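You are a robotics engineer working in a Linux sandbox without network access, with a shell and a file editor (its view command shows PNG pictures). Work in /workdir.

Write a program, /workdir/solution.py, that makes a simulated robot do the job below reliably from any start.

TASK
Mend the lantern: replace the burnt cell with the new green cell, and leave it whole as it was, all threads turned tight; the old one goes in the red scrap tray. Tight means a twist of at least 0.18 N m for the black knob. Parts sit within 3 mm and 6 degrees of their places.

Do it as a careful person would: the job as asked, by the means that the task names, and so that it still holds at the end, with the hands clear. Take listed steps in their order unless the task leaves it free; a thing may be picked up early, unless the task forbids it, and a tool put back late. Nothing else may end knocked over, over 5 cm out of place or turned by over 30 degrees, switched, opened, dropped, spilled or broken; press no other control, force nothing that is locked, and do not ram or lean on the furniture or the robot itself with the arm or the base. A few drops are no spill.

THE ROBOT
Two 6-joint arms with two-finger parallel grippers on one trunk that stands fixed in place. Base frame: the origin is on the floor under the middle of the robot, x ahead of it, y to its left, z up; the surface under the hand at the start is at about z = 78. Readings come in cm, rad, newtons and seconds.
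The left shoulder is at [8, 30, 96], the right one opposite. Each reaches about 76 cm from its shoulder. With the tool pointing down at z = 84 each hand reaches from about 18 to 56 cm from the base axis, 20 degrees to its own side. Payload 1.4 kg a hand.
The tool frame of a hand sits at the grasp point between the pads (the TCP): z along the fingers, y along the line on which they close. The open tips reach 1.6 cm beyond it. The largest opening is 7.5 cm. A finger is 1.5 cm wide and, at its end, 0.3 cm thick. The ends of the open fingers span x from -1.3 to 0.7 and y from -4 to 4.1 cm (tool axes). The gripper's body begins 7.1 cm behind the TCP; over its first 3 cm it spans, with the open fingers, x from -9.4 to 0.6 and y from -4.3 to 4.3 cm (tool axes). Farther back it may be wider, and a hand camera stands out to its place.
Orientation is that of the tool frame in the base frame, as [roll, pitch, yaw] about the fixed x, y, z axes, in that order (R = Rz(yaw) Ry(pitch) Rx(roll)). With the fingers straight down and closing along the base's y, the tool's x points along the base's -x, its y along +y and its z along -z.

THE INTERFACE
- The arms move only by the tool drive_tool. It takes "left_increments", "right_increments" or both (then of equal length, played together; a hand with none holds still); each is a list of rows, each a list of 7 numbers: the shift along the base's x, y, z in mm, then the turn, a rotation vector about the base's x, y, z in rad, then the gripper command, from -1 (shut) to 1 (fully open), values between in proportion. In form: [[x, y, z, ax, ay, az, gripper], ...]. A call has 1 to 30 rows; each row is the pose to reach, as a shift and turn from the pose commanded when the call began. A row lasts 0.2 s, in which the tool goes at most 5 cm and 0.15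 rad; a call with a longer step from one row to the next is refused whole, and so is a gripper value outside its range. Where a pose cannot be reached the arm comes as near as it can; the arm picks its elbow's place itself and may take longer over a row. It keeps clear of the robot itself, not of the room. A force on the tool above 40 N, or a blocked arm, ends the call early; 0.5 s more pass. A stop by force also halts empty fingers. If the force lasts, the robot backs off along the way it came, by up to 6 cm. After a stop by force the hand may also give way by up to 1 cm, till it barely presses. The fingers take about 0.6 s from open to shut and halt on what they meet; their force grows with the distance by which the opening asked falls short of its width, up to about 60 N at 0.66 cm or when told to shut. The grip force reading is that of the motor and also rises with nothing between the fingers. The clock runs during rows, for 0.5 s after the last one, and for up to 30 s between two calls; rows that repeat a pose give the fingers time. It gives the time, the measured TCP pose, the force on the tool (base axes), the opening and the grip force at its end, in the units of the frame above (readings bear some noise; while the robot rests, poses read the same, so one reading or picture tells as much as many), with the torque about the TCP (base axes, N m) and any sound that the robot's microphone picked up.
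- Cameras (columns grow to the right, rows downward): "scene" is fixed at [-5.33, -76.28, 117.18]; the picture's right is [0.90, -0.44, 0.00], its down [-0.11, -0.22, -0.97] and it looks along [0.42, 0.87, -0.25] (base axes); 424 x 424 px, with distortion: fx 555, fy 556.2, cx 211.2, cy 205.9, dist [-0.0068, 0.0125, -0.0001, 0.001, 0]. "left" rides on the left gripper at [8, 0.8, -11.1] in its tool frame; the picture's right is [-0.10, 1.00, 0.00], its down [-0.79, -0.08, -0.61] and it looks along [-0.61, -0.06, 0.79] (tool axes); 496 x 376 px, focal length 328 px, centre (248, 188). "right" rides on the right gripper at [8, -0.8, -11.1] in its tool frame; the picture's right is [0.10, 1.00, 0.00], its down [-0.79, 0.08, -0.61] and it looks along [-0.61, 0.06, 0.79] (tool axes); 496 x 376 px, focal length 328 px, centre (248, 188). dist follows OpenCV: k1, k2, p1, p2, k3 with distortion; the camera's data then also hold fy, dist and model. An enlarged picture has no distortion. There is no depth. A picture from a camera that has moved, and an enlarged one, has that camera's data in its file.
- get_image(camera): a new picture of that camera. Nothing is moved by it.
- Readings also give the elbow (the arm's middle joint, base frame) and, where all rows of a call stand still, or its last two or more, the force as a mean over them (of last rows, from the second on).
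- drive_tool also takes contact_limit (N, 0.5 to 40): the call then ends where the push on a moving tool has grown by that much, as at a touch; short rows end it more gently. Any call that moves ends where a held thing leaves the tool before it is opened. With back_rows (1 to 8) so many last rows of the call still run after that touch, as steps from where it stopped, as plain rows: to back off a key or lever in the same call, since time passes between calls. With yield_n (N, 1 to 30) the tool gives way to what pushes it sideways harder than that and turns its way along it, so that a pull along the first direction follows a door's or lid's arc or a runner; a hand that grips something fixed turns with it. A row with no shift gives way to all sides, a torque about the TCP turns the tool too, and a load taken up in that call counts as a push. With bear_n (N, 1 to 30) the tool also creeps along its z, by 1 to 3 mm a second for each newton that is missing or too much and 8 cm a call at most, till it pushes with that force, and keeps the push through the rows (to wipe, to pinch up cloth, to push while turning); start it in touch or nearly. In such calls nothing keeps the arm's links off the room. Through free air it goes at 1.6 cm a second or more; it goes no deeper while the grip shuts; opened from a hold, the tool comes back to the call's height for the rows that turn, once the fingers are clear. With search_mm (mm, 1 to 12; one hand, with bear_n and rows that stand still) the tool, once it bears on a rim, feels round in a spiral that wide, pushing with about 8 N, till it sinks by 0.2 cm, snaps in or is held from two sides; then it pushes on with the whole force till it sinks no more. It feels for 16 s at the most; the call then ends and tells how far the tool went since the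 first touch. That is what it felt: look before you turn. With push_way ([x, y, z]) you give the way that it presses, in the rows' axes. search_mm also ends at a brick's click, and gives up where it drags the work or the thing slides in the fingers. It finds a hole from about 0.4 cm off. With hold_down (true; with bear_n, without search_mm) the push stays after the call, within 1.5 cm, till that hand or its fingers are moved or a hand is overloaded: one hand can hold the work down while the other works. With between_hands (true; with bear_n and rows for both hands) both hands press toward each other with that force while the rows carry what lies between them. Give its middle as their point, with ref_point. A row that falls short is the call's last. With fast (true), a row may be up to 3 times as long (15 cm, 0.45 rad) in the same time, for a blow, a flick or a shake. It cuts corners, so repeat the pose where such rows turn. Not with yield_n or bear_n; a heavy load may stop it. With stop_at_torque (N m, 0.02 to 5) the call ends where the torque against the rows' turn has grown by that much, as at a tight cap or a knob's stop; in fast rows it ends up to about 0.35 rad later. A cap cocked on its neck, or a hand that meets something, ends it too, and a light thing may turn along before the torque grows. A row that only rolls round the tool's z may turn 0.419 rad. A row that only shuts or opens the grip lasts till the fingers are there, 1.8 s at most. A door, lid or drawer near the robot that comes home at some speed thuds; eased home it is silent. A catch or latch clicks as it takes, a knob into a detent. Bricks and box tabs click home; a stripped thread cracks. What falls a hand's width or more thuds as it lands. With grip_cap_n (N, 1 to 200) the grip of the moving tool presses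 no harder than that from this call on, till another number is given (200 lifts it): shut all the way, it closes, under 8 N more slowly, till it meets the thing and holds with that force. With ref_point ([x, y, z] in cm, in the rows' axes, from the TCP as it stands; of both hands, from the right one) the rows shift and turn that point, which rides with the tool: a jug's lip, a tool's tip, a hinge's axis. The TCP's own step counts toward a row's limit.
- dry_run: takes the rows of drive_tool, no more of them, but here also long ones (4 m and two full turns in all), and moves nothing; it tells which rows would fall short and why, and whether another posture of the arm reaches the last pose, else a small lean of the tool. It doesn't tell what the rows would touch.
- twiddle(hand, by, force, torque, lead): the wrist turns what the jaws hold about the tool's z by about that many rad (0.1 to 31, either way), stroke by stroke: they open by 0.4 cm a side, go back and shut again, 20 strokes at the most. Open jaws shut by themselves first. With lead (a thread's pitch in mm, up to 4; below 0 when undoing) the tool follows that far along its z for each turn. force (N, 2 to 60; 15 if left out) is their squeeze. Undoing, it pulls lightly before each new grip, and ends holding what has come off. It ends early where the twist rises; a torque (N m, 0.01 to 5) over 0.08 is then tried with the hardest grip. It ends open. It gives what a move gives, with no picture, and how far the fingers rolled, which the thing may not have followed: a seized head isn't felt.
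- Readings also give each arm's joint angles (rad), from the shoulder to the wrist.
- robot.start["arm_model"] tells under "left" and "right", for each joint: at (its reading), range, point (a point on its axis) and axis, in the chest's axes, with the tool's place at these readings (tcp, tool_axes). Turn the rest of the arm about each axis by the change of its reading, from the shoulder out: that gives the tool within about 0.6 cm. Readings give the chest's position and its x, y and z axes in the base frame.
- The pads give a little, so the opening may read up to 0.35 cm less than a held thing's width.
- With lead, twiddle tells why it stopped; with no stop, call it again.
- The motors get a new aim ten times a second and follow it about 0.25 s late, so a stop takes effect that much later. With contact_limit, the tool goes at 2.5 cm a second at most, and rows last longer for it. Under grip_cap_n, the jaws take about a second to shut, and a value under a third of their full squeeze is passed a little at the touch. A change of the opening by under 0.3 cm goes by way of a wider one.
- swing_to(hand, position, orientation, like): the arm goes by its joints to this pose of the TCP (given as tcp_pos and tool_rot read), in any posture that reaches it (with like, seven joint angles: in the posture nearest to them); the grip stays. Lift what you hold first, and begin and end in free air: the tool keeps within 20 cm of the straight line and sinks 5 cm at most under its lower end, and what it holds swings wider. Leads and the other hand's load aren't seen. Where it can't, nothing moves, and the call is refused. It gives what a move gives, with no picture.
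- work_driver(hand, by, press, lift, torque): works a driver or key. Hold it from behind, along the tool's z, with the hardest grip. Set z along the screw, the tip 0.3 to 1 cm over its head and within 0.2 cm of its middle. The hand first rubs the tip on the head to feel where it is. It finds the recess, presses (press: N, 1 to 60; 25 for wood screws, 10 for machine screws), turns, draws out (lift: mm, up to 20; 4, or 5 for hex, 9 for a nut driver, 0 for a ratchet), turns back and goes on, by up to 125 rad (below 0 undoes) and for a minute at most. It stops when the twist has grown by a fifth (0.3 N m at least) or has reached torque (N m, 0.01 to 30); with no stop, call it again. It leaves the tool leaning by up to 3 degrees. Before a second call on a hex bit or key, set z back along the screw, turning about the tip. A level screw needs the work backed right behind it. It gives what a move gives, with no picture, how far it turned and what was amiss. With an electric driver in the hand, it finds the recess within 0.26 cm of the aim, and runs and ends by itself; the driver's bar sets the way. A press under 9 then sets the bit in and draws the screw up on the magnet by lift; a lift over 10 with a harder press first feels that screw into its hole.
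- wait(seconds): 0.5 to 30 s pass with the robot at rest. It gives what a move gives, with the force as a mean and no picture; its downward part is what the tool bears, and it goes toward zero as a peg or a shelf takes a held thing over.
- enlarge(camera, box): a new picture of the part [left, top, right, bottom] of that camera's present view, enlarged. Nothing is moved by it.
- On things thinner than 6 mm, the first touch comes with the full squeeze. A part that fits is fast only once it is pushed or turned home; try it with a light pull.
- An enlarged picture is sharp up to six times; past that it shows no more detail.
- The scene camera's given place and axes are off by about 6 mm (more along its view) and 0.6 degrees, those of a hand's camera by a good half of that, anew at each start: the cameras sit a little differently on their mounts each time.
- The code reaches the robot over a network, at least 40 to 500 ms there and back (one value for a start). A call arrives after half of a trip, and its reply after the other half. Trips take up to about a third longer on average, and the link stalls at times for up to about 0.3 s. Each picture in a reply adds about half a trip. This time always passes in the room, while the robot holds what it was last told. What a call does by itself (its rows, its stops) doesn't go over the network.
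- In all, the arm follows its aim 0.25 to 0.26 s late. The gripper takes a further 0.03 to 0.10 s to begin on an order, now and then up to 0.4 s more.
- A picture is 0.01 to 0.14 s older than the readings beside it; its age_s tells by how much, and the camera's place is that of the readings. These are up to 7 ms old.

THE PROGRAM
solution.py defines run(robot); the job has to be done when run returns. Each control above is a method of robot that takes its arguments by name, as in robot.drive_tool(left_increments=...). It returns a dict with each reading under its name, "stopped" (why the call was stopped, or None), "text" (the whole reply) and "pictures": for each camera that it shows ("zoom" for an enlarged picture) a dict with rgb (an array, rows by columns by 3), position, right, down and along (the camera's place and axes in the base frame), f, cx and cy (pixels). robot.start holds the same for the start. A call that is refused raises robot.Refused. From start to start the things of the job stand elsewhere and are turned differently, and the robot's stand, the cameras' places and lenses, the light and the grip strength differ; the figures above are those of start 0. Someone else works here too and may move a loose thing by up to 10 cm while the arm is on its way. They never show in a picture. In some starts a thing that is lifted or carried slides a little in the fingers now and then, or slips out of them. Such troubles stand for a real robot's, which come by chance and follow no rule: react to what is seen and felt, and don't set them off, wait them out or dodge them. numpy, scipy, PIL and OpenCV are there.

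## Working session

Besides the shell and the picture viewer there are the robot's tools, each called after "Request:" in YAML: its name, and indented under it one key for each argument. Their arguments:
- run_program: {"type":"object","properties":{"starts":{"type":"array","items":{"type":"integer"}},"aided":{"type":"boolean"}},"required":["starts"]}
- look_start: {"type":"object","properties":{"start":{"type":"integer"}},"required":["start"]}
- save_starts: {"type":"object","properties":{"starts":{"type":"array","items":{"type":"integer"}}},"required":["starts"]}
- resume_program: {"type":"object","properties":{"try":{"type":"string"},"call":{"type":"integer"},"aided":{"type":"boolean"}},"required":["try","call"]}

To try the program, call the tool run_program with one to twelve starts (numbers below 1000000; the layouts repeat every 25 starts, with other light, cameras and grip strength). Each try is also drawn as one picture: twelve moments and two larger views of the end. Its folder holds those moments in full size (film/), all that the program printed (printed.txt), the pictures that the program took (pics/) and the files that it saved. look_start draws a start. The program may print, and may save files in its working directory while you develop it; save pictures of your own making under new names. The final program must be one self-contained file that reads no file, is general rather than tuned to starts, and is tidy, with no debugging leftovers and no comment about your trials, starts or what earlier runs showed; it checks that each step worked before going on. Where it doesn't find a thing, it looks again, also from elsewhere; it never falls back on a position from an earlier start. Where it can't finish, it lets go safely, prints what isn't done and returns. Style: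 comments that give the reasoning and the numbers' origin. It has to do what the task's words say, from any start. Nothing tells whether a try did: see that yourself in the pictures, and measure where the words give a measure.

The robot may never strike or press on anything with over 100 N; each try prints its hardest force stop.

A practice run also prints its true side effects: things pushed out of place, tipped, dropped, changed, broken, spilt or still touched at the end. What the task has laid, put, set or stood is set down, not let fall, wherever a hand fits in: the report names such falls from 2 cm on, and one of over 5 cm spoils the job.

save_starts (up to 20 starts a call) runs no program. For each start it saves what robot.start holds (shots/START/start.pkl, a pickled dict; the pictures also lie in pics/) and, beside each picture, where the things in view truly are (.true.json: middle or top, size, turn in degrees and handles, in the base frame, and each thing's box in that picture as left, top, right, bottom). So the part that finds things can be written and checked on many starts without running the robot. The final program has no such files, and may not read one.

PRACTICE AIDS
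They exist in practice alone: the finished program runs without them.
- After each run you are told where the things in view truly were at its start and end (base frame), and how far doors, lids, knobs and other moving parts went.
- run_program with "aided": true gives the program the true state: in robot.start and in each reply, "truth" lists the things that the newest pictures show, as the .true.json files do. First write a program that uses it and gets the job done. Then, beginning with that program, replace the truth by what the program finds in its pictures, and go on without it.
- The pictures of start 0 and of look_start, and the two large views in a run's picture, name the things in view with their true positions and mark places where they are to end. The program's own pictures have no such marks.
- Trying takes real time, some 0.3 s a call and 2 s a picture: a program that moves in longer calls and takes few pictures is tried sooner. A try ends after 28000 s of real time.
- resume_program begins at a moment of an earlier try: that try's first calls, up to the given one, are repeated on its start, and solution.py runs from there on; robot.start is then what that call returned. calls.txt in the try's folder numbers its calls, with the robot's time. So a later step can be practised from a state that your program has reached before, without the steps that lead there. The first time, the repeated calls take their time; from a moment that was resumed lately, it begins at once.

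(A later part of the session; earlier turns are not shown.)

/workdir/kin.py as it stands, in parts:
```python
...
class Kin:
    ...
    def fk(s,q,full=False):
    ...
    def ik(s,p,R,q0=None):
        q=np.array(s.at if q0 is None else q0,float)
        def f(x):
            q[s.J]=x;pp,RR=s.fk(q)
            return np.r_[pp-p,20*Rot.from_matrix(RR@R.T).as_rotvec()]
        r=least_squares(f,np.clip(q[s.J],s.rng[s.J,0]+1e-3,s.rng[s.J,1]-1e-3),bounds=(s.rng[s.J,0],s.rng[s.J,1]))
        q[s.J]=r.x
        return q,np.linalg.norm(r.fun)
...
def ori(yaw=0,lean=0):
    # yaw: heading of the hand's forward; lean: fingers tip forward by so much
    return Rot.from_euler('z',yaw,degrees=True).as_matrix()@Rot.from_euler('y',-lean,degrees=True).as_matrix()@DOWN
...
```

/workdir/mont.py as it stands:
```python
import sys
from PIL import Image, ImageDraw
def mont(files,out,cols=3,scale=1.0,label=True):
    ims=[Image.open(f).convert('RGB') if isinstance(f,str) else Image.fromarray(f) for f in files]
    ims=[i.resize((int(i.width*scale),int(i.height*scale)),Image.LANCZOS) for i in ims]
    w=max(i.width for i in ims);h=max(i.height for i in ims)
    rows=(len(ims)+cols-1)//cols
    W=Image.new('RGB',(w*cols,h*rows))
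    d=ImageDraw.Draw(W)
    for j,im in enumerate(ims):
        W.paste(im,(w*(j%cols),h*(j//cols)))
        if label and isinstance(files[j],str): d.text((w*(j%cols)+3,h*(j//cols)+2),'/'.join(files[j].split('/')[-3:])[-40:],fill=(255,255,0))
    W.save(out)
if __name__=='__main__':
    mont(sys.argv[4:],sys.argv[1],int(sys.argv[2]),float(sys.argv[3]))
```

```bash
cd /workdir; d=$(ls -d runs/* | tail -1); echo $d; cat $d/printed.txt; ls $d/pics | wc -l; head -5 $d/calls.txt
```

```text
runs/005_start0
t 1.8 cmd [36.76 29.93 98.43] err [ 0.13 -0.09 -0.06] [0.431 0.745 1.021] q [0.002, -0.002, 0.0, 1.806, 1.005, 1.524, -0.15] F [2.7, -0.4, 3.4] [0.04, 0.02, 0.05] None [] 2.2
t: 1.8
left_tcp_pos: [36.89, 29.84, 98.37]
left_tool_rot: [3.136, 0.335, 2.983]
left_wrist_force: [2.7, -0.4, 3.4]
left_ft_torque: [0.04, 0.02, 0.05]
left_finger_gap: 7.49
left_grip_force: 0.1
left_joint angles: [0.002, -0.002, 0.0, 1.806, 1.005, 1.524, -0.15]
left_elbow: [8.0, 29.99, 122.4]
right_tcp_pos: [39.68, -30.08, 88.36]
right_tool_rot: [-3.13, 0.004, -3.126]
right_wrist_force: [-0.5, 0.3, 0.2]
right_ft_torque: [-0.01, -0.02, 0.01]
right_finger_gap: 7.49
right_grip_force: 0.2
right_joint angles: [0.005, 0.464, 0.0, 1.635, 1.037, 1.583, -0.01]
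right_elbow: [19.79, -29.9, 119.6]
left joints allow a turn about the tool's z of: [1.92, -2.269]
chest position: [-0.0, -0.01, 96.02]
chest axes: [[1.0, 0.0, 0.0], [0.0, 1.0, 0.0], [0.0, 0.0, 1.0]]
t 4.0 cmd [40.5 16.2 98. ] err [-0.91  0.42 -0.33] [ 0.182  1.448 -0.707] q [0.375, 0.051, 0.0, 1.82, 0.771, 1.555, -0.016] F [-3.4, 1.7, -1.8] [0.0, 0.03, -0.09] None [] 3.1
taken
t 5.0 cmd [40.7 16.2 98. ] err [-0.67  0.25 -0.22] [ 0.057  0.88  -0.423] q [0.375, 0.059, 0.0, 1.81, 0.763, 1.559, -0.012] F [-4.6, 1.3, -1.6] [0.06, 0.05, -0.04] None [] 1.4
t 5.8 cmd [40.9 16.2 98. ] err [-0.77  0.2  -0.24] [ 0.057  0.88  -0.423] q [0.375, 0.063, 0.0, 1.806, 0.763, 1.559, -0.012] F [-3.7, 2.1, -2.8] [-0.03, 0.07, -0.03] None [] 1.1
t 6.6 cmd [41.1 16.2 98. ] err [-0.6   0.14 -0.14] [-0.05   0.614 -0.481] q [0.374, 0.073, 0.0, 1.794, 0.761, 1.559, -0.014] F [-4.1, 1.7, -2.3] [-0.01, 0.02, -0.02] None [] 1.5
t 7.4 cmd [41.3 16.2 98. ] err [-0.69  0.11 -0.14] [-0.072  0.561 -0.366] q [0.372, 0.077, 0.0, 1.789, 0.761, 1.559, -0.014] F [-3.3, 1.0, -2.9] [0.0, 0.03, -0.02] None [] 0.8
t 8.2 cmd [41.7 16.2 98. ] err [-0.53  0.01 -0.03] [-0.223  0.189 -0.253] q [0.37, 0.093, 0.0, 1.77, 0.759, 1.559, -0.014] F [-4.7, 1.5, -2.2] [0.01, -0.01, -0.02] None [] 1.1
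t 9.1 cmd [41.5 16.2 98. ] err [-0.32 -0.03  0.01] [-0.223  0.189 -0.367] q [0.37, 0.093, 0.0, 1.768, 0.759, 1.559, -0.014] F [-2.6, 1.3, -1.9] [0.0, -0.01, -0.03] None [] 1.3
t 9.9 cmd [41.3 16.2 98. ] err [-0.13 -0.07  0.05] [-0.223  0.189 -0.367] q [0.372, 0.093, 0.0, 1.766, 0.761, 1.559, -0.014] F [-1.1, 0.2, -0.1] [0.0, 0.02, -0.03] None [] 1.3
t 10.6 cmd [41.1 16.2 98. ] err [ 0.02 -0.14  0.05] [-0.223  0.19  -0.482] q [0.374, 0.093, 0.0, 1.766, 0.761, 1.559, -0.012] F [1.2, -0.5, 0.7] [0.01, 0.04, -0.07] None [] 1.8
t 11.4 cmd [40.9 16.2 98. ] err [ 0.2  -0.17  0.08] [-0.223  0.19  -0.482] q [0.375, 0.093, 0.0, 1.766, 0.763, 1.559, -0.012] F [3.2, -0.8, 1.8] [0.01, 0.02, -0.01] None [] 1.2
t 12.2 cmd [40.7 16.2 98. ] err [ 0.17 -0.11 -0.24] [ 0.014  0.774 -0.423] q [0.377, 0.091, 0.0, 1.775, 0.763, 1.56, -0.012] F [3.9, -1.5, 1.9] [-0.01, 0.06, -0.06] None [] 1.3
t 13.0 cmd [40.5 16.2 98. ] err [ 0.12 -0.05 -0.29] [ 0.079  0.933 -0.48 ] q [0.377, 0.086, 0.0, 1.784, 0.764, 1.56, -0.01] F [4.2, -1.7, 2.0] [0.03, 0.02, -0.06] None [] 1.2
t 13.8 cmd [40.5 16.4 98. ] err [ 0.07 -0.15 -0.34] [ 0.167  1.02  -0.337] q [0.375, 0.084, 0.0, 1.787, 0.764, 1.56, -0.01] F [4.2, -1.6, 2.1] [0.0, 0.09, -0.04] None [] 0.9
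t 14.5 cmd [40.5 16.6 98. ] err [ 0.04 -0.24 -0.3 ] [ 0.077  0.933 -0.251] q [0.372, 0.08, 0.0, 1.789, 0.764, 1.559, -0.012] F [4.7, -1.6, 2.1] [0.0, 0.08, -0.02] None [] 1.0
t 15.3 cmd [40.5 16.8 98. ] err [-0.04 -0.31 -0.32] [ 0.119  1.039 -0.136] q [0.37, 0.077, 0.0, 1.794, 0.764, 1.559, -0.012] F [4.8, -2.1, 1.5] [0.0, 0.06, 0.02] None [] 1.3
t 16.1 cmd [40.5 17.  98. ] err [-0.08 -0.36 -0.36] [ 0.14   1.093 -0.079] q [0.367, 0.075, 0.0, 1.798, 0.764, 1.559, -0.014] F [4.3, -2.8, 2.7] [0.01, 0.05, 0.04] None [] 1.9
t 16.9 cmd [40.5 17.4 98. ] err [-0.06 -0.17 -0.35] [0.249 1.11  0.494] q [0.351, 0.068, 0.0, 1.803, 0.764, 1.557, -0.019] F [4.2, -1.7, 1.5] [0.0, 0.07, 0.06] None [] 1.1
t 17.7 cmd [40.5 17.2 98. ] err [-0.05  0.03 -0.36] [0.342 1.073 0.493] q [0.351, 0.068, 0.0, 1.803, 0.764, 1.557, -0.021] F [4.0, -2.6, 1.2] [0.01, 0.11, 0.06] None [] 1.1
t 18.5 cmd [40.5 17.  98. ] err [-0.08  0.13 -0.37] [0.344 1.072 0.263] q [0.354, 0.068, 0.0, 1.805, 0.764, 1.557, -0.021] F [3.5, -0.5, 1.4] [0.01, 0.05, 0.01] None [] 1.0
t 19.3 cmd [40.5 16.8 98. ] err [-0.13  0.23 -0.38] [0.345 1.072 0.149] q [0.358, 0.068, 0.0, 1.805, 0.764, 1.559, -0.019] F [2.5, 0.0, -0.3] [0.02, 0.03, 0.03] None [] 1.2
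t 20.1 cmd [40.5 16.6 98. ] err [-0.14  0.3  -0.39] [0.346 1.071 0.091] q [0.361, 0.07, 0.0, 1.805, 0.764, 1.559, -0.019] F [1.7, 0.1, 0.5] [0.04, 0.05, -0.02] None [] 1.4
t 20.9 cmd [40.5 16.4 98. ] err [-0.26  0.24 -0.42] [ 0.35   1.07  -0.367] q [0.37, 0.07, 0.0, 1.805, 0.763, 1.56, -0.017] F [0.7, 0.8, -0.7] [0.01, 0.06, -0.06] None [] 1.4
t 21.7 cmd [40.5 16.2 98. ] err [-0.29  0.32 -0.41] [ 0.258  1.108 -0.423] q [0.372, 0.07, 0.0, 1.805, 0.763, 1.56, -0.014] F [0.4, 1.0, -0.9] [0.04, 0.06, -0.05] None [] 1.7
t 22.5 cmd [40.5 16.2 98.2] err [-0.29  0.29 -0.6 ] [ 0.256  1.108 -0.309] q [0.374, 0.07, 0.0, 1.803, 0.763, 1.56, -0.014] F [-0.9, 0.9, -1.6] [0.02, 0.0, -0.04] None [] 1.4
t 23.2 cmd [40.5 16.2 98.4] err [-0.3   0.25 -0.77] [ 0.256  1.108 -0.309] q [0.374, 0.07, 0.0, 1.803, 0.764, 1.56, -0.012] F [-1.2, 2.1, -1.6] [-0.02, 0.02, -0.08] None [] 1.2
t 24.0 cmd [40.5 16.2 98.6] err [-0.19  0.17 -0.81] [ 0.149  0.842 -0.309] q [0.375, 0.07, 0.0, 1.798, 0.764, 1.56, -0.012] F [-1.7, 1.9, -2.6] [-0.03, -0.06, -0.09] None [] 1.1
t 24.8 cmd [40.5 16.2 98.8] err [-0.09  0.12 -0.74] [ 0.02   0.524 -0.31 ] q [0.375, 0.07, 0.0, 1.787, 0.77, 1.56, -0.01] F [-0.5, 1.5, -2.2] [-0.03, -0.04, -0.05] None [] 1.6
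t 25.6 cmd [40.5 16.2 99.2] err [-0.03  0.11 -0.7 ] [-0.023  0.418 -0.31 ] q [0.375, 0.07, 0.0, 1.772, 0.784, 1.56, -0.012] F [-1.1, 1.2, -3.5] [-0.02, -0.04, -0.09] None [] 1.2
t 26.4 cmd [40.5 16.2 99. ] err [-0.11  0.13 -0.52] [ 0.063  0.63  -0.309] q [0.375, 0.07, 0.0, 1.772, 0.787, 1.56, -0.01] F [-1.6, 2.0, -2.2] [-0.02, -0.02, -0.08] None [] 1.1
t 27.2 cmd [40.5 16.2 98.8] err [-0.1   0.13 -0.3 ] [ 0.063  0.63  -0.309] q [0.375, 0.07, 0.0, 1.772, 0.787, 1.56, -0.012] F [0.2, 0.5, -0.5] [0.01, 0.01, -0.04] None [] 1.9
t 28.0 cmd [40.5 16.2 98.6] err [-0.11  0.13 -0.11] [ 0.063  0.63  -0.309] q [0.375, 0.07, 0.0, 1.772, 0.787, 1.56, -0.012] F [1.7, 0.7, 0.7] [-0.02, 0.04, -0.04] None [] 1.3
t 28.7 cmd [40.5 16.2 98.4] err [-0.03  0.07  0.09] [-0.045  0.364 -0.31 ] q [0.375, 0.07, 0.0, 1.773, 0.782, 1.56, -0.012] F [1.5, -0.4, 1.6] [0.01, 0.08, -0.06] None [] 1.2
t 29.5 cmd [40.5 16.2 98.2] err [0.13 0.03 0.33] [-0.174  0.046 -0.31 ] q [0.375, 0.07, 0.0, 1.773, 0.775, 1.56, -0.01] F [2.0, 0.4, 1.9] [0.0, 0.08, -0.05] None [] 0.9
t 30.3 cmd [40.5 16.2 98. ] err [0.06 0.06 0.25] [-0.109  0.205 -0.31 ] q [0.375, 0.07, 0.0, 1.784, 0.768, 1.56, -0.01] F [2.6, -0.6, 1.2] [0.01, 0.07, -0.05] None [] 0.9
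t: 32.9
left_tcp_pos: [40.6, 16.23, 98.22]
left_tool_rot: [-3.138, 0.523, 2.754]
left_wrist_force: [2.2, -0.6, 2.4]
left_mean force: [2.16, -0.45, 1.93]
left_ft_torque: [-0.03, 0.09, -0.03]
left_finger_gap: 7.49
left_grip_force: 0.0
left_joint angles: [0.375, 0.07, 0.0, 1.785, 0.764, 1.56, -0.01]
left_elbow: [9.6, 28.6, 122.28]
right_tcp_pos: [39.67, -30.09, 88.36]
right_tool_rot: [-3.13, 0.004, -3.126]
right_wrist_force: [-0.9, -0.6, -0.1]
right_mean force: [0.02, 0.12, -0.11]
right_ft_torque: [0.02, 0.0, 0.01]
right_finger_gap: 7.49
right_grip_force: 0.0
right_joint angles: [0.005, 0.464, 0.0, 1.635, 1.038, 1.583, -0.01]
right_elbow: [19.79, -29.9, 119.6]
chest position: [-0.0, -0.01, 96.02]
chest axes: [[1.0, 0.0, 0.0], [0.0, 1.0, 0.0], [0.0, 0.0, 1.0]] 2.4208016395568848
t 34.3 cmd [37.5 17.4 91. ] err [-0.66  0.11 -0.58] [ 0.766  2.633 -0.361] q [0.382, 0.017, 0.0, 2.143, 0.506, 1.564, -0.005] F [4.0, -0.3, -0.5] [-0.02, 0.06, -0.06] None [] 2.7
1.2802646160125732
left hand would fall short: row 2 (row 2: the arm can't take that pose from this posture; short by 9.4 cm and 0.0 rad; no clear posture reaches the last pose from here; it does with the tool turned by [-0.192, -0.489, 0.0] rad about the base axes)
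14
1 1.8 s drive_tool
2 4.0 s drive_tool
3 4.0 s get_image
4 4.2 s get_image
5 5.0 s drive_tool
```

```bash
cd /workdir; d=runs/005_start0; ls $d/pics; python3 mont.py m.png 2 1.0 $(ls $d/pics/*.png | grep -v 000_)
```

```text
000_left.json
000_left.png
000_right.json
000_right.png
000_scene.json
000_scene.png
003_left.json
003_left.png
004_scene.json
004_scene.png
045_left.json
045_left.png
046_zoom.json
046_zoom.png
```

View /workdir/m.png

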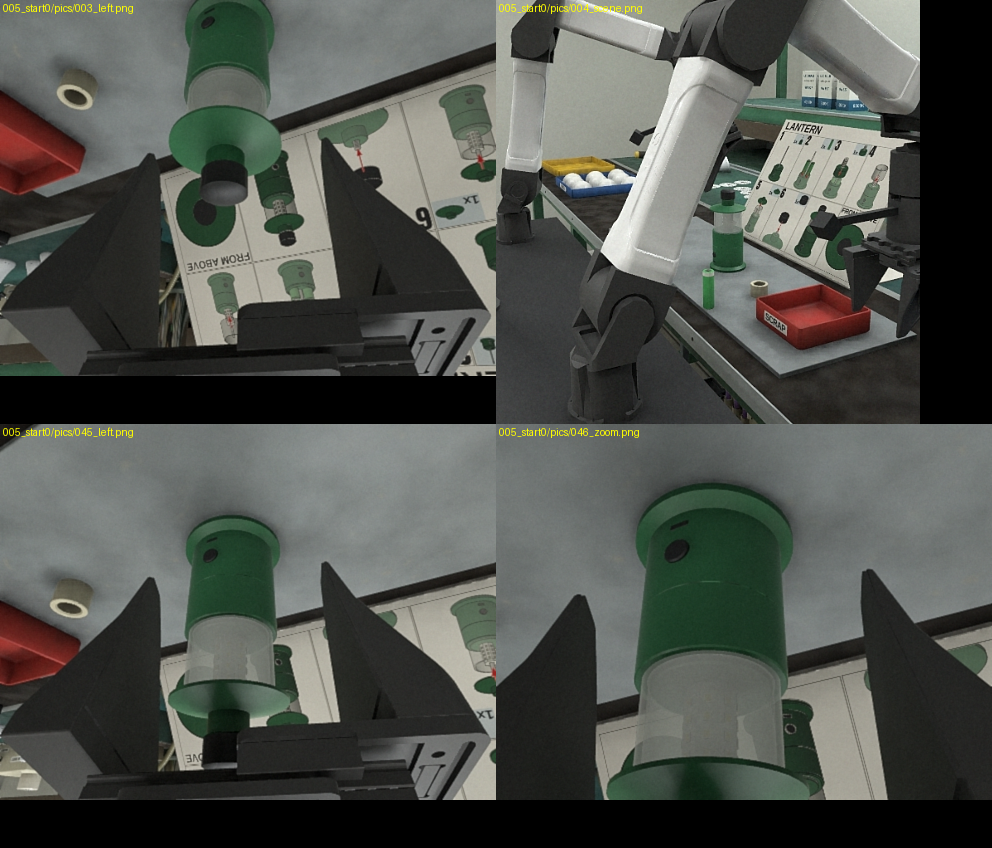

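```bash
cd /workdir; cat > an1.py <<'E'
from kin import *
np.set_printoptions(precision=1,suppress=True,linewidth=170)
s=pickle.load(open('shots/0/start.pkl','rb'));K=Kin(s['arm_model']['left'])
log=pickle.load(open('runs/005_start0/log.pkl','rb'))
pq=None
for p,R,r in log:
    qm=np.array(r['left_joint angles'])
    qc,e=K.ik(p,R,qm)
    mp=np.array(r['left_tcp_pos']);mR=Rot.from_euler('xyz',r['left_tool_rot']).as_matrix()
    qi,e=K.ik(mp,mR,qm)
    J=K.J
    print((qc-qi)[J]*1e3,'moved',(qi-pq)[J]*1e3 if pq is not None else '', 'read-ik',(qm-qi)[J]*1e3)
    pq=qi
E
python3 an1.py
cat > an2.py <<'E'
from kin import *
s=pickle.load(open('shots/0/start.pkl','rb'));K=Kin(s['arm_model']['left'])
for xy in [(48.5,5),(48.5,10),(48.5,20),(43.5,25),(38.5,20)]:
    rad=np.degrees(np.arctan2(xy[1]-30,xy[0]-6))
    print(xy,round(rad))
    for z in (93.4,96.5,100):
      for lean in (0,10,20,30):
        print('  z',z,'lean',lean,''.join('#' if K.ik(np.array([*xy,z]),ori(rad+y,lean))[1]<.02 else '.' for y in range(-120,121,10)))
E
python3 an2.py
```

```text
[ -8.3 -16.3  15.7 -11.2 -15.8 -22.2] moved  read-ik [ 0.4  0.1 -2.3  1.8 -0.9 -1.5]
[  6.6  15.9 -22.3 -18.5  14.8  13.4] moved [ 371.9   53.1   10.7 -230.6   29.2  131.6] read-ik [ 1.5 -0.   1.  -1.6  0.9  0.9]
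[  3.   14.  -19.1  -9.6   9.2   6.7] moved [  1.4   8.9 -10.7  -8.3   4.5   4.8] read-ik [ 0.1 -1.   1.8 -1.3  0.4  0.1]
[  0.4  16.8 -22.9  -8.5   8.    4.5] moved [ 0.3  4.3 -3.7 -0.5  0.1  0.3] read-ik [-0.2 -1.2  1.5 -0.8  0.3 -0.2]
[  0.8  14.5 -18.2  -6.    8.7   5.7] moved [ -2.6   9.4 -12.5  -1.9  -1.8  -3.1] read-ik [ 1.4 -0.6  2.  -0.9  2.1  0.9]
[ -1.2  18.1 -22.5  -4.3   6.7   2.1] moved [-0.1  3.4 -3.4 -1.1  0.9  1.7] read-ik [-0.5 -0.   0.3  0.1  1.2 -0.7]
[ -2.4  17.4 -19.8   0.8   5.2  -0.7] moved [ -3.1  14.9 -18.3  -3.5  -0.6  -0.9] read-ik [ 0.6  1.1 -0.3  1.7  1.9  0.2]
[-1.   9.4 -9.5 -1.7  6.9  2.3] moved [ 0.7  0.8 -2.5  1.7 -0.6 -1.1] read-ik [-0.1  0.3  0.2  0.   2.5  1.3]
[-0.1  2.3  0.  -4.   7.3  3.1] moved [ 1.2  0.1 -1.7  1.6  0.6  1.1] read-ik [ 0.7  0.1 -0.1  0.4  1.9  0.2]
[-0.2 -4.   6.9 -4.6  8.3  4.7] moved [ 2.2 -0.8  0.9 -0.1  0.1  0.2] read-ik [ 0.4  0.9 -1.   0.5  1.8  2. ]
[  1.  -10.7  15.4  -6.4   8.9   5.7] moved [ 1.1 -0.3 -0.8  1.1  0.5  0.9] read-ik [ 0.4  1.3 -0.2  1.4  1.2  1.1]
[  2.2 -18.9  15.   -8.8   8.8   6. ] moved [1.1 1.1 8.  1.9 1.2 1.7] read-ik [ 1.3 -1.8  0.9 -0.5  1.1 -0.6]
[  3.4 -19.   13.9 -10.7  10.    8. ] moved [ 1.  -6.9  8.6  1.3  0.  -0. ] read-ik [ 0.3  0.1  1.2 -0.8  1.   1.4]
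[ -0.8 -20.4  14.1 -11.3   5.8   2.6] moved [-1.5 -1.3  2.8  0.5  1.3  0.4] read-ik [-0.2 -0.5  1.4 -1.3 -0.2  1. ]
[ -3.5 -18.8  13.2 -10.1   4.5  -1.5] moved [-3.  -4.4  3.8 -1.4 -1.5 -0.9] read-ik [-0.1 -0.2 -0.4  0.1  0.3 -0.1]
[ -6.7 -18.6  12.8 -11.8   1.9  -6. ] moved [-2.5 -2.9  3.3  1.6 -0.2 -0.5] read-ik [ 0.4 -0.3  1.3 -1.5  0.5  0.4]
[ -8.7 -18.7  11.6 -11.5   0.3  -8.6] moved [-3.7 -2.5  4.  -0.4 -1.3 -2.4] read-ik [ 1.1  0.2  1.4 -1.1  1.8  0.7]
[ -5.4 -17.6  10.9 -12.8  -4.7 -13.5] moved [-15.   -6.4   6.1   1.3  -0.9  -5.2] read-ik [ 0.  -0.5  0.2 -2.4  0.7  1. ]
[ -0.4 -15.3   8.2 -12.4  -3.7  -8.2] moved [ 0.8  0.3  0.  -0.4  1.9 -0.2] read-ik [-0.7 -0.8  0.2 -2.  -1.2 -0.9]
[  2.7 -13.    5.4 -12.   -0.1  -2.1] moved [ 2.7  0.3  0.1 -0.4 -0.6 -1.2] read-ik [-0.4 -1.1  2.1 -1.6 -0.6  0.3]
[  5.4  -9.9   1.7 -11.4   2.2   1.9] moved [ 3.2 -0.4  0.9 -0.4  0.6  1. ] read-ik [ 0.4 -0.7  1.3 -1.2  0.9  1.3]
[  7.4  -8.6  -0.  -11.    3.8   4.5] moved [ 3.7  1.4 -1.1 -0.3  1.3  2.4] read-ik [-0.3 -0.1  2.4 -0.8 -0.4 -1.1]
[ 5.4 -5.3 -4.8 -9.6  6.7  9.7] moved [ 7.7 -0.6  1.9 -1.2 -0.1 -0.2] read-ik [ 1.   0.6  0.5 -0.6  0.7  1.1]
[ 8.3 -3.1 -6.7 -9.9 10.3 12.3] moved [ 2.7  0.6 -1.   0.4 -0.7  2.4] read-ik [ 0.2 -0.   1.5 -1.1  1.4  1.7]
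[  7.2  -3.8 -13.5  -2.4   8.8   9.5] moved [ 1.1  0.4 -0.8  0.4  1.5  2.7] read-ik [ 1.1 -0.4  0.3 -1.4 -0.1 -1. ]
[  6.   -4.3 -19.8   4.4   8.2   8.4] moved [ 1.3  0.1 -1.3  1.2  0.6  1.1] read-ik [-0.2 -0.5  1.7 -1.6 -0.7 -0.1]
[  4.9  -4.9 -22.3  12.5   7.7   7.5] moved [ 1.   0.3 -5.2 -0.2  0.4  0.9] read-ik [-0.2 -0.9  1.8 -1.4 -1.2 -1. ]
[  4.7  -3.6 -22.7  17.7   7.7   7.2] moved [ 0.3 -1.5 -7.3  2.7  0.1  0.3] read-ik [-0.4  0.6 -1.9  1.8 -1.2  0.7]
[  5.1  -3.7 -21.7  18.7   7.9   7.6] moved [ -0.4  -0.1 -16.7  14.8  -0.2  -0.3] read-ik [-0.   0.7 -0.2  1.  -1.  -1. ]
[  4.7  -4.  -13.    6.3   7.7   7.3] moved [ 0.4  0.4 -0.9  4.5  0.2  0.3] read-ik [-0.4  0.3  0.6 -0.5 -1.2  0.8]
[ 4.8 -4.2 -4.  -2.5  7.7  7.4] moved [-0.1  0.3 -1.1  0.8 -0.1 -0.1] read-ik [-0.3  0.   1.8 -1.3 -1.2 -1.1]
[  4.7  -3.6   2.9 -10.    7.7   7.3] moved [ 0.1 -0.3  0.8 -0.4  0.1  0.1] read-ik [-0.4  0.4  1.  -0.9 -1.2 -1.2]
[  4.   -2.7   8.3 -11.2   7.3   6.6] moved [ 0.8 -0.7  2.3 -6.6  0.3  0.7] read-ik [-1.2  1.  -0.3  0.8 -1.6 -1.9]
[  4.6  -3.4  16.6 -12.9   7.7   7.2] moved [-0.7  1.  -0.7 -6.3 -0.4 -0.6] read-ik [-0.5  0.1  0.4  0.  -1.2  0.6]
[  4.7  -3.1  14.1 -13.7   7.7   7.2] moved [-0.1  0.1 10.  -7.1  0.  -0.1] read-ik [-0.4 -0.   1.4  0.2 -1.2  0.7]
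[ -1.3 -20.   11.  -38.7   6.5   2.1] moved [   6.   -52.5  358.6 -261.2    1.2    5.1] read-ik [ 0.6 -0.6  1.7 -0.6  1.6  0.6]
(48.5, 5) -30
  z 93.4 lean 0 #.......................#
  z 93.4 lean 10 .........................
  z 93.4 lean 20 .....###############.....
  z 93.4 lean 30 .....###############.....
  z 96.5 lean 0 .........................
  z 96.5 lean 10 .........................
  z 96.5 lean 20 .......###########.......
  z 96.5 lean 30 .....###############.....
  z 100 lean 0 .........................
  z 100 lean 10 .........................
  z 100 lean 20 ...........###...........
  z 100 lean 30 .......###########.......
(48.5, 10) -25
  z 93.4 lean 0 ####.................####
  z 93.4 lean 10 ...###################...
  z 93.4 lean 20 ....#################....
  z 93.4 lean 30 ....#################....
  z 96.5 lean 0 .........................
  z 96.5 lean 10 .........................
  z 96.5 lean 20 .....###############.....
  z 96.5 lean 30 .....###############.....
  z 100 lean 0 .........................
  z 100 lean 10 .........................
  z 100 lean 20 .......###########.......
  z 100 lean 30 ......#############......
(48.5, 20) -13
  z 93.4 lean 0 #########.......#########
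  z 93.4 lean 10 .#######################.
  z 93.4 lean 20 ..#####################..
  z 93.4 lean 30 ...###################...
  z 96.5 lean 0 #####...............#####
  z 96.5 lean 10 ...###################...
  z 96.5 lean 20 ...###################...
  z 96.5 lean 30 ....#################....
  z 100 lean 0 .........................
  z 100 lean 10 .........................
  z 100 lean 20 .....###############.....
  z 100 lean 30 .....###############.....
(43.5, 25) -8
  z 93.4 lean 0 #########################
  z 93.4 lean 10 .#######################.
  z 93.4 lean 20 .#######################.
  z 93.4 lean 30 ..#####################..
  z 96.5 lean 0 #########################
  z 96.5 lean 10 .#######################.
  z 96.5 lean 20 .#######################.
  z 96.5 lean 30 ...###################...
  z 100 lean 0 ######.............######
  z 100 lean 10 ..#####################..
  z 100 lean 20 ...###################...
  z 100 lean 30 ....#################....
(38.5, 20) -17
  z 93.4 lean 0 #########################
  z 93.4 lean 10 .#######################.
  z 93.4 lean 20 .#######################.
  z 93.4 lean 30 ..#####################..
  z 96.5 lean 0 #########################
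  z 96.5 lean 10 .#######################.
  z 96.5 lean 20 .#######################.
  z 96.5 lean 30 ..#####################..
  z 100 lean 0 #########################
  z 100 lean 10 .#######################.
  z 100 lean 20 ...###################...
  z 100 lean 30 ...###################...
```

```bash
cd /workdir; mkdir -p src; cat > src/arm0.py <<'E'
import numpy as np, time, pickle
from scipy.spatial.transform import Rotation as Rot
np.set_printoptions(precision=2,suppress=True,linewidth=170)
DOWN=np.array([[-1,0,0],[0,1,0],[0,0,-1.]])
def ori(yaw=0,lean=0):
    return Rot.from_euler('z',yaw,degrees=True).as_matrix()@Rot.from_euler('y',-lean,degrees=True).as_matrix()@DOWN
def rv(R): return Rot.from_matrix(R).as_rotvec()
class A:
    def __init__(s,robot,h='left'):
        s.r=robot;s.last=robot.start;s.log=[];s.h=h;s.g=1
        s.cp,s.cR=s.pose()
    def pose(s):
        return np.array(s.last[s.h+'_tcp_pos']),Rot.from_euler('xyz',s.last[s.h+'_tool_rot']).as_matrix()
    def show(s,tag=''):
        mp,mR=s.pose();h=s.h;l=s.last
        print(tag,'t',l['t'],'at',mp,'err',mp-s.cp,np.degrees(rv(mR@s.cR.T)),'F',l[h+'_wrist_force'],l[h+'_ft_torque'],'gap',l[h+'_finger_gap'],l[h+'_grip_force'],l['stopped'],[x for x in l['text'].split('\n') if not x.startswith(('left_','right_','chest','t:','left joints'))])
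    def move(s,p,R=None,g=None,n=None,hold=1,**kw):
        p=np.array(p,float);R=s.cR if R is None else R
        if g is not None: s.g=g
        d=p-s.cp;w=rv(R@s.cR.T)
        n=n or max(1,int(np.ceil(max(np.linalg.norm(d)/2,np.linalg.norm(w)/.1))))
        rows=[[*(d*10*k/n),*(w*k/n),s.g] for k in range(1,n+1)];rows+=[rows[-1]]*hold
        s.last=s.r.drive_tool(**{s.h+'_increments':[[float(x) for x in r] for r in rows]},**kw)
        s.cp,s.cR=p,R
        s.show()
    def fine(s,p,R,n=3):
        s.move(p,R)
        for i in range(n):
            mp,mR=s.pose()
            s.move(s.cp+(p-mp),R@mR.T@s.cR)
    def sync(s): s.cp,s.cR=s.pose()
    def grip(s,g,**kw): s.move(s.cp,s.cR,g,**kw)
    def truth(s,names=('knob','hat','globe','tower','body','cell')):
        r=s.r.get_image(camera=s.h)
        for t in r.get('truth',[]):
            if any(n in t['name'] for n in names): print('   ',t['name'],t.get('centre'),t.get('yaw'),t.get('tilt'),t.get('foot_top_z'),{k:v for k,v in t.items() if k not in('name','centre','yaw','tilt','foot_top_z','size','box')})
E
cat src/arm0.py - > solution.py <<'E'
def run(robot):
    a=A(robot)
    L=np.array([38.5,20,0])
    a.move(a.cp+[-3,0,11],ori(-10,10))
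    a.fine(L+[0,0,98],ori(-17,0),1)
    a.truth()
    a.fine(L+[0,0,93.9],ori(-17,0),2)
    a.truth()
    a.grip(-1,grip_cap_n=30)
    a.truth()
    for k in range(8):
        R=Rot.from_euler('z',5,degrees=True).as_matrix()@a.cR
        a.move(a.cp,R)
    a.truth()
    for k in range(3):
        a.last=robot.twiddle(hand='left',by=-6.28,lead=-2,force=30);a.show('tw')
        a.truth()
        if a.last['left_finger_gap']<2.9: break
    robot.get_image(camera='scene')
E
```

```text
(no output)
```

Request:
run_program:
  starts: [3]
  aided: true

```text
start 3: the program ran to its end; ended at 56 s after 22 calls; force stops 0; side effects: ln knob is still touched; picture: runs/006_start3/film.png
truly, at the start (base frame, cm): green cell middle [41.2, 13.2, 82.0], turned -117.0 degrees; light tower middle [38.5, 20.0, 86.9], turned -90.0 degrees; lantern globe middle [38.5, 20.0, 88.5], turned -90.0 degrees; lantern hat middle [38.5, 20.0, 91.4], turned -90.0 degrees; black knob middle [38.5, 20.0, 93.4], turned -90.0 degrees; red scrap tray top [36.6, -4.4, 79.2], turned 15.0 degrees; lantern body middle [38.5, 20.0, 86.2], turned -90.0 degrees; battery lead middle [38.4, -40.8, 79.1], turned to 0.0 degrees (shut 0.0, open 110.0); battery lead middle [37.5, -40.6, 79.0], turned to -0.0 degrees (shut 0.0, open 110.0); grey rework board middle [37.5, 20.0, 79.5], turned -90.0 degrees; battery lead middle [38.8, -41.6, 79.3], turned to 0.0 degrees (shut 0.0, open 110.0); battery middle [45.1, -43.0, 79.3], turned 3.0 degrees; battery middle [38.7, -45.4, 79.3], turned 174.0 degrees; driver board middle [42.7, -45.2, 78.6], turned to 0.0 degrees (shut 0.0, open 170.0); battery middle [49.7, -43.0, 79.3], turned 6.0 degrees; driver board middle [52.6, -44.8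, 78.6], turned to -0.0 degrees (shut 0.0, open 170.0)
truly, at the end (base frame, cm): green cell middle [41.2, 13.2, 82.0], turned -117.0 degrees; light tower middle [39.7, 19.1, 87.0], turned 8.0 degrees; lantern globe middle [39.7, 19.1, 88.6], turned 8.0 degrees; lantern hat middle [39.8, 19.1, 91.5], turned 8.0 degrees; black knob middle [39.9, 19.1, 93.5], turned 9.0 degrees; red scrap tray top [36.6, -4.4, 79.2], turned 15.0 degrees; lantern body middle [39.7, 19.1, 86.3], turned 8.0 degrees; battery lead middle [38.4, -40.8, 79.1], turned to 0.0 degrees (shut 0.0, open 110.0); battery lead middle [37.5, -40.6, 79.0], turned to -0.0 degrees (shut 0.0, open 110.0); battery lead middle [38.8, -41.6, 79.3], turned to 0.0 degrees (shut 0.0, open 110.0); grey rework board middle [37.5, 20.0, 79.5], turned -90.0 degrees; battery middle [45.1, -43.0, 79.3], turned 3.0 degrees; battery middle [38.7, -45.4, 79.3], turned 174.0 degrees; driver board middle [42.7, -45.2, 78.6], turned to 0.0 degrees (shut 0.0, open 170.0); battery middle [49.7, -43.0, 79.3], turned 6.0 degrees; driver board middle [52.6, -44.8, 78.6], turned to -0.0 degrees (shut 0.0, open 170.0)
truly, parts that move: battery lead turns from 0 (shut) to 110 (open) degrees: 0 at the start, 0 to 0 on the way, 0 at the end; battery lead turns from 0 (shut) to 110 (open) degrees: -0 at the start, -0 to -0 on the way, -0 at the end; battery lead turns from 0 (shut) to 110 (open) degrees: 0 at the start, 0 to 0 on the way, 0 at the end; driver board turns from 0 (shut) to 170 (open) degrees: 0 at the start, 0 to 0 on the way, 0 at the end; driver board turns from 0 (shut) to 170 (open) degrees: -0 at the start, -0 to -0 on the way, -0 at the end
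[ 0.12 -0.21  0.22] [-0.43 -0.95 -0.09] F [-0.7, -0.4, 0.7] [0.05, -0.04, -0.02] gap 2.7 25.9 None []
    green cell [41.2, 13.2, 82.0] -117.0 0 [78.8, 85.3] {}
    light tower [38.5, 20.1, 86.9] -90.0 1 [83.6, 90.3] {}
    lantern globe [38.5, 20.1, 88.5] -90.0 1 [86.4, 90.7] {}
    lantern hat [38.5, 20.1, 91.5] -90.0 1 [90.3, 92.7] {}
    black knob [38.5, 20.1, 93.5] -90.0 1 [92.6, 94.3] {}
    lantern body [38.5, 20.1, 86.2] -90.0 1 [78.8, 93.7] {}
 t 14.6 at [38.61 19.95 93.86] err [ 0.21 -0.2   0.2 ] [-0.21 -1.36 -1.71] F [-1.0, -0.4, 2.3] [0.09, 0.0, -0.14] gap 2.7 26.2 None []
 t 15.7 at [38.71 20.14 93.85] err [ 0.31 -0.01  0.19] [-0.08 -1.26 -1.33] F [-2.4, 1.0, 1.0] [0.02, -0.03, -0.07] gap 2.7 26.2 None []
 t 17.1 at [38.71 20.08 93.85] err [ 0.31 -0.07  0.19] [ 0.16 -1.15 -1.  ] F [-1.5, 0.0, 0.4] [-0.05, -0.04, -0.01] gap 2.7 26.1 None []
 t 18.2 at [38.74 19.87 93.85] err [ 0.34 -0.28  0.19] [ 0.02 -1.09 -1.29] F [2.0, -1.2, 0.3] [0.01, -0.08, -0.08] gap 2.7 26.7 None []
 t 19.3 at [38.87 19.81 93.84] err [ 0.47 -0.34  0.18] [-0.29 -1.08 -1.59] F [2.6, -1.8, 2.1] [0.1, -0.07, -0.1] gap 2.7 26.1 None []
 t 20.5 at [39.1  19.7  93.84] err [ 0.7  -0.45  0.18] [-0.2  -1.34 -1.6 ] F [5.6, -1.9, 4.0] [0.16, -0.08, -0.11] gap 2.7 26.1 None []
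 t 21.6 at [39.26 19.85 93.84] err [ 0.86 -0.3   0.18] [-0.27 -1.53 -1.51] F [6.4, -1.0, 4.7] [0.17, -0.04, -0.15] gap 2.7 26.2 None []
 t 22.8 at [39.28 20.02 93.83] err [ 0.88 -0.13  0.17] [-0.07 -1.7  -1.41] F [6.2, -1.0, 4.2] [0.04, 0.05, -0.12] gap 2.7 26.0 None []
    green cell [41.2, 13.2, 82.0] -116.0 0 [78.8, 85.3] {}
    light tower [39.3, 20.2, 86.9] -52.0 0 [83.6, 90.2] {}
    lantern globe [39.3, 20.2, 88.5] -52.0 0 [86.4, 90.6] {}
    lantern hat [39.3, 20.2, 91.5] -52.0 0 [90.3, 92.6] {}
    black knob [39.3, 20.2, 93.5] -51.0 0 [92.6, 94.3] {}
    lantern body [39.3, 20.2, 86.2] -52.0 0 [78.8, 93.6] {}
tw t 55.1 at [39.99 19.44 93.55] err [ 1.59 -0.71 -0.11] [ 1.61  2.27 83.46] F [3.2, -1.3, -0.2] [0.05, -0.02, -0.06] gap 2.72 26.1 the arm has no room for the strokes ['fingers rolled: -1.1', 'strokes: 4', 'stopped: the arm has no room for the strokes']
    green cell [41.2, 13.2, 82.0] -117.0 0 [78.8, 85.3] {}
    light tower [39.7, 19.1, 87.0] 8.0 2 [83.6, 90.4] {}
    lantern globe [39.7, 19.1, 88.6] 8.0 2 [86.4, 90.8] {}
    lantern hat [39.8, 19.1, 91.5] 8.0 2 [90.3, 92.8] {}
    black knob [39.9, 19.1, 93.5] 9.0 2 [92.6, 94.4] {}
    lantern body [39.7, 19.1, 86.3] 8.0 2 [78.8, 93.8] {}
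```

```bash
cd /workdir; d=$(ls -d runs/* | tail -1); echo $d; cut -c1-420 $d/printed.txt;  python3 mont.py m.png 3 1.0 $(ls $d/pics/*.png | grep -v 000_)
```

```text
runs/006_start3
 t 2.0 at [36.5  30.24 98.54] err [-0.23  0.13 -0.87] [0.8  1.17 1.07] F [-1.0, 1.3, -2.6] [0.07, -0.04, 0.07] gap 7.5 0.0 None []
 t 4.2 at [38.32 19.79 97.94] err [-0.18 -0.21 -0.06] [-0.86 -0.33 -0.4 ] F [-4.3, 2.6, -2.9] [-0.08, -0.04, -0.06] gap 7.5 0.0 None []
 t 5.3 at [38.37 20.05 98.19] err [-0.31 -0.16  0.13] [-0.69 -0.5  -0.39] F [-5.6, 2.3, -2.4] [-0.06, -0.01, -0.06] gap 7.5 0.0 None []
    green cell [41.2, 13.2, 82.0] -117.0 0 [78.8, 85.3] {}
    light tower [38.5, 20.0, 86.9] -90.0 0 [83.6, 90.2] {}
    lantern globe [38.5, 20.0, 88.5] -90.0 0 [86.4, 90.6] {}
    lantern hat [38.5, 20.0, 91.4] -90.0 0 [90.3, 92.6] {}
    black knob [38.5, 20.0, 93.4] -90.0 0 [92.6, 94.3] {}
    lantern body [38.5, 20.0, 86.2] -90.0 0 [78.8, 93.6] {}
 t 7.2 at [38.46 19.95 94.13] err [-0.04 -0.05  0.23] [ 0.04 -0.19 -0.11] F [2.3, -1.1, 0.8] [0.02, 0.0, -0.01] gap 7.5 0.1 None []
 t 8.5 at [38.64 19.9  93.91] err [ 0.1  -0.15  0.24] [-0.08 -0.88 -0.22] F [0.7, -0.9, 1.6] [0.01, 0.05, -0.01] gap 7.5 0.0 None []
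 t 9.7 at [38.6  20.02 93.89] err [ 0.2  -0.13  0.23] [-0.26 -1.36 -0.09] F [-2.6, -0.1, -0.5] [-0.03, -0.06, 0.01] gap 7.5 0.0 None []
    green cell [41.2, 13.2, 82.0] -117.0 0 [78.8, 85.3] {}
    light tower [38.5, 20.0, 86.9] -90.0 0 [83.6, 90.2] {}
    lantern globe [38.5, 20.0, 88.5] -90.0 0 [86.4, 90.6] {}
    lantern hat [38.5, 20.0, 91.4] -90.0 0 [90.3, 92.6] {}
    black knob [38.5, 20.0, 93.4] -90.0 0 [92.6, 94.3] {}
    lantern body [38.5, 20.0, 86.2] -90.0 0 [78.8, 93.6] {}
 t 13.1 at [38.52 19.94 93.88] err [ 0.12 -0.21  0.22] [-0.43 -0.95 -0.09] F [-0.7, -0.4, 0.7] [0.05, -0.04, -0.02] gap 2.7 25.9 None []
    green cell [41.2, 13.2, 82.0] -117.0 0 [78.8, 85.3] {}
    light tower [38.5, 20.1, 86.9] -90.0 1 [83.6, 90.3] {}
    lantern globe [38.5, 20.1, 88.5] -90.0 1 [86.4, 90.7] {}
    lantern hat [38.5, 20.1, 91.5] -90.0 1 [90.3, 92.7] {}
    black knob [38.5, 20.1, 93.5] -90.0 1 [92.6, 94.3] {}
    lantern body [38.5, 20.1, 86.2] -90.0 1 [78.8, 93.7] {}
 t 14.6 at [38.61 19.95 93.86] err [ 0.21 -0.2   0.2 ] [-0.21 -1.36 -1.71] F [-1.0, -0.4, 2.3] [0.09, 0.0, -0.14] gap 2.7 26.2 None []
 t 15.7 at [38.71 20.14 93.85] err [ 0.31 -0.01  0.19] [-0.08 -1.26 -1.33] F [-2.4, 1.0, 1.0] [0.02, -0.03, -0.07] gap 2.7 26.2 None []
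 t 17.1 at [38.71 20.08 93.85] err [ 0.31 -0.07  0.19] [ 0.16 -1.15 -1.  ] F [-1.5, 0.0, 0.4] [-0.05, -0.04, -0.01] gap 2.7 26.1 None []
 t 18.2 at [38.74 19.87 93.85] err [ 0.34 -0.28  0.19] [ 0.02 -1.09 -1.29] F [2.0, -1.2, 0.3] [0.01, -0.08, -0.08] gap 2.7 26.7 None []
 t 19.3 at [38.87 19.81 93.84] err [ 0.47 -0.34  0.18] [-0.29 -1.08 -1.59] F [2.6, -1.8, 2.1] [0.1, -0.07, -0.1] gap 2.7 26.1 None []
 t 20.5 at [39.1  19.7  93.84] err [ 0.7  -0.45  0.18] [-0.2  -1.34 -1.6 ] F [5.6, -1.9, 4.0] [0.16, -0.08, -0.11] gap 2.7 26.1 None []
 t 21.6 at [39.26 19.85 93.84] err [ 0.86 -0.3   0.18] [-0.27 -1.53 -1.51] F [6.4, -1.0, 4.7] [0.17, -0.04, -0.15] gap 2.7 26.2 None []
 t 22.8 at [39.28 20.02 93.83] err [ 0.88 -0.13  0.17] [-0.07 -1.7  -1.41] F [6.2, -1.0, 4.2] [0.04, 0.05, -0.12] gap 2.7 26.0 None []
    green cell [41.2, 13.2, 82.0] -116.0 0 [78.8, 85.3] {}
    light tower [39.3, 20.2, 86.9] -52.0 0 [83.6, 90.2] {}
    lantern globe [39.3, 20.2, 88.5] -52.0 0 [86.4, 90.6] {}
    lantern hat [39.3, 20.2, 91.5] -52.0 0 [90.3, 92.6] {}
    black knob [39.3, 20.2, 93.5] -51.0 0 [92.6, 94.3] {}
    lantern body [39.3, 20.2, 86.2] -52.0 0 [78.8, 93.6] {}
tw t 55.1 at [39.99 19.44 93.55] err [ 1.59 -0.71 -0.11] [ 1.61  2.27 83.46] F [3.2, -1.3, -0.2] [0.05, -0.02, -0.06] gap 2.72 26.1 the arm has no room for the strokes ['fingers rolled: -1.1', 'strokes: 4', 'stopped: the arm has no room for the strokes']
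    green cell [41.2, 13.2, 82.0] -117.0 0 [78.8, 85.3] {}
    light tower [39.7, 19.1, 87.0] 8.0 2 [83.6, 90.4] {}
    lantern globe [39.7, 19.1, 88.6] 8.0 2 [86.4, 90.8] {}
    lantern hat [39.8, 19.1, 91.5] 8.0 2 [90.3, 92.8] {}
    black knob [39.9, 19.1, 93.5] 9.0 2 [92.6, 94.4] {}
    lantern body [39.7, 19.1, 86.3] 8.0 2 [78.8, 93.8] {}
```

View /workdir/m.png

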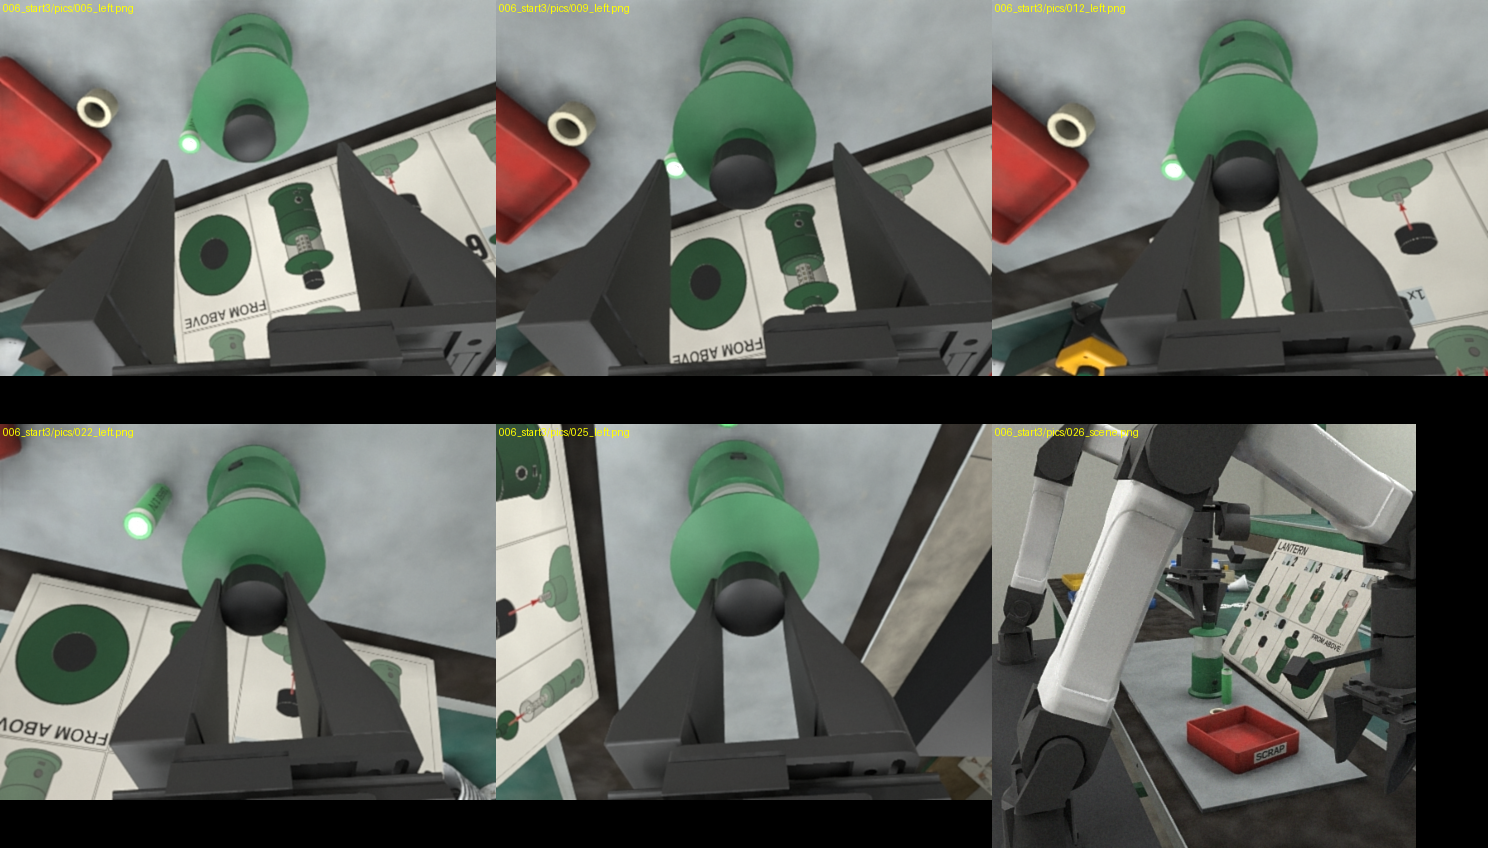

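```bash
cd /workdir; cat > an1.py <<'E'
from kin import *
np.set_printoptions(precision=3,suppress=True,linewidth=170)
s=pickle.load(open('shots/0/start.pkl','rb'));K=Kin(s['arm_model']['left'])
log=pickle.load(open('runs/005_start0/log.pkl','rb'))
D=[];T=[]
for p,R,r in log:
    qm=np.array(r['left_joint angles'])
    qc,e=K.ik(p,R,qm)
    mp=np.array(r['left_tcp_pos']);mR=Rot.from_euler('xyz',r['left_tool_rot']).as_matrix()
    qi,e=K.ik(mp,mR,qm)
    pp,RR,pts,axs=K.fk(qi,True)
    Jv=np.cross(axs,(pp-pts)/100)
    T.append(Jv@r['left_wrist_force']+axs@r['left_ft_torque']);D.append((qc-qi)[K.J])
D=np.array(D);T=np.array(T)
for j in range(6):
    c=np.polyfit(D[:-1,j],T[:-1,j],1);print(j,c,np.std(T[:-1,j]-np.polyval(c,D[:-1,j])),np.std(T[:,j]))
E
python3 an1.py; cat runs/006_start3/calls.txt | head -14
cat src/arm0.py - > solution.py <<'E'
def run(robot):
    a=A(robot)
    def zoom(c,half):
        p=robot.start['pictures']['scene'];d=np.array(c)-p['position'];z=d@p['along']
        u=p['cx']+p['f']*(d@p['right'])/z;v=p['cy']+p['f']*(d@p['down'])/z;h=p['f']*half/z
        robot.enlarge(camera='scene',box=[int(u-h),int(v-h),int(u+h),int(v+h)])
    a.move(a.cp+[-6,0,11],ori(0,0))
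    a.move([38,0,92],ori(-5,0))
    zoom([38,0,102],15)
    a.move([38,0,92],ori(-95,0))
    zoom([38,0,102],15)
    a.move([38,0,92],ori(-50,0),g=-.3)
    zoom([38,0,102],15)
    a.move([38,0,92],ori(40,0),g=-.3)
    zoom([38,0,102],15)
E
```

```text
0 [-32.068  -0.04 ] 0.16165228004813806 0.21525432707317022
1 [37.924  0.247] 0.3782830926023609 0.5709668346465675
2 [-89.362  -0.266] 0.39705471296041145 1.335764503328366
3 [45.726  0.186] 0.7564202135108187 0.8480795926942779
4 [4.799 0.008] 0.09239440952111123 0.09604178060061963
5 [-6.219 -0.018] 0.0321201627559615 0.05534088509053291
1 2.0 s drive_tool
2 4.2 s drive_tool
3 5.3 s drive_tool
4 5.5 s get_image
5 7.2 s drive_tool
6 8.5 s drive_tool
7 9.7 s drive_tool
8 9.9 s get_image
9 13.1 s drive_tool
10 13.3 s get_image
11 14.6 s drive_tool
12 15.7 s drive_tool
13 17.1 s drive_tool
14 18.2 s drive_tool
```

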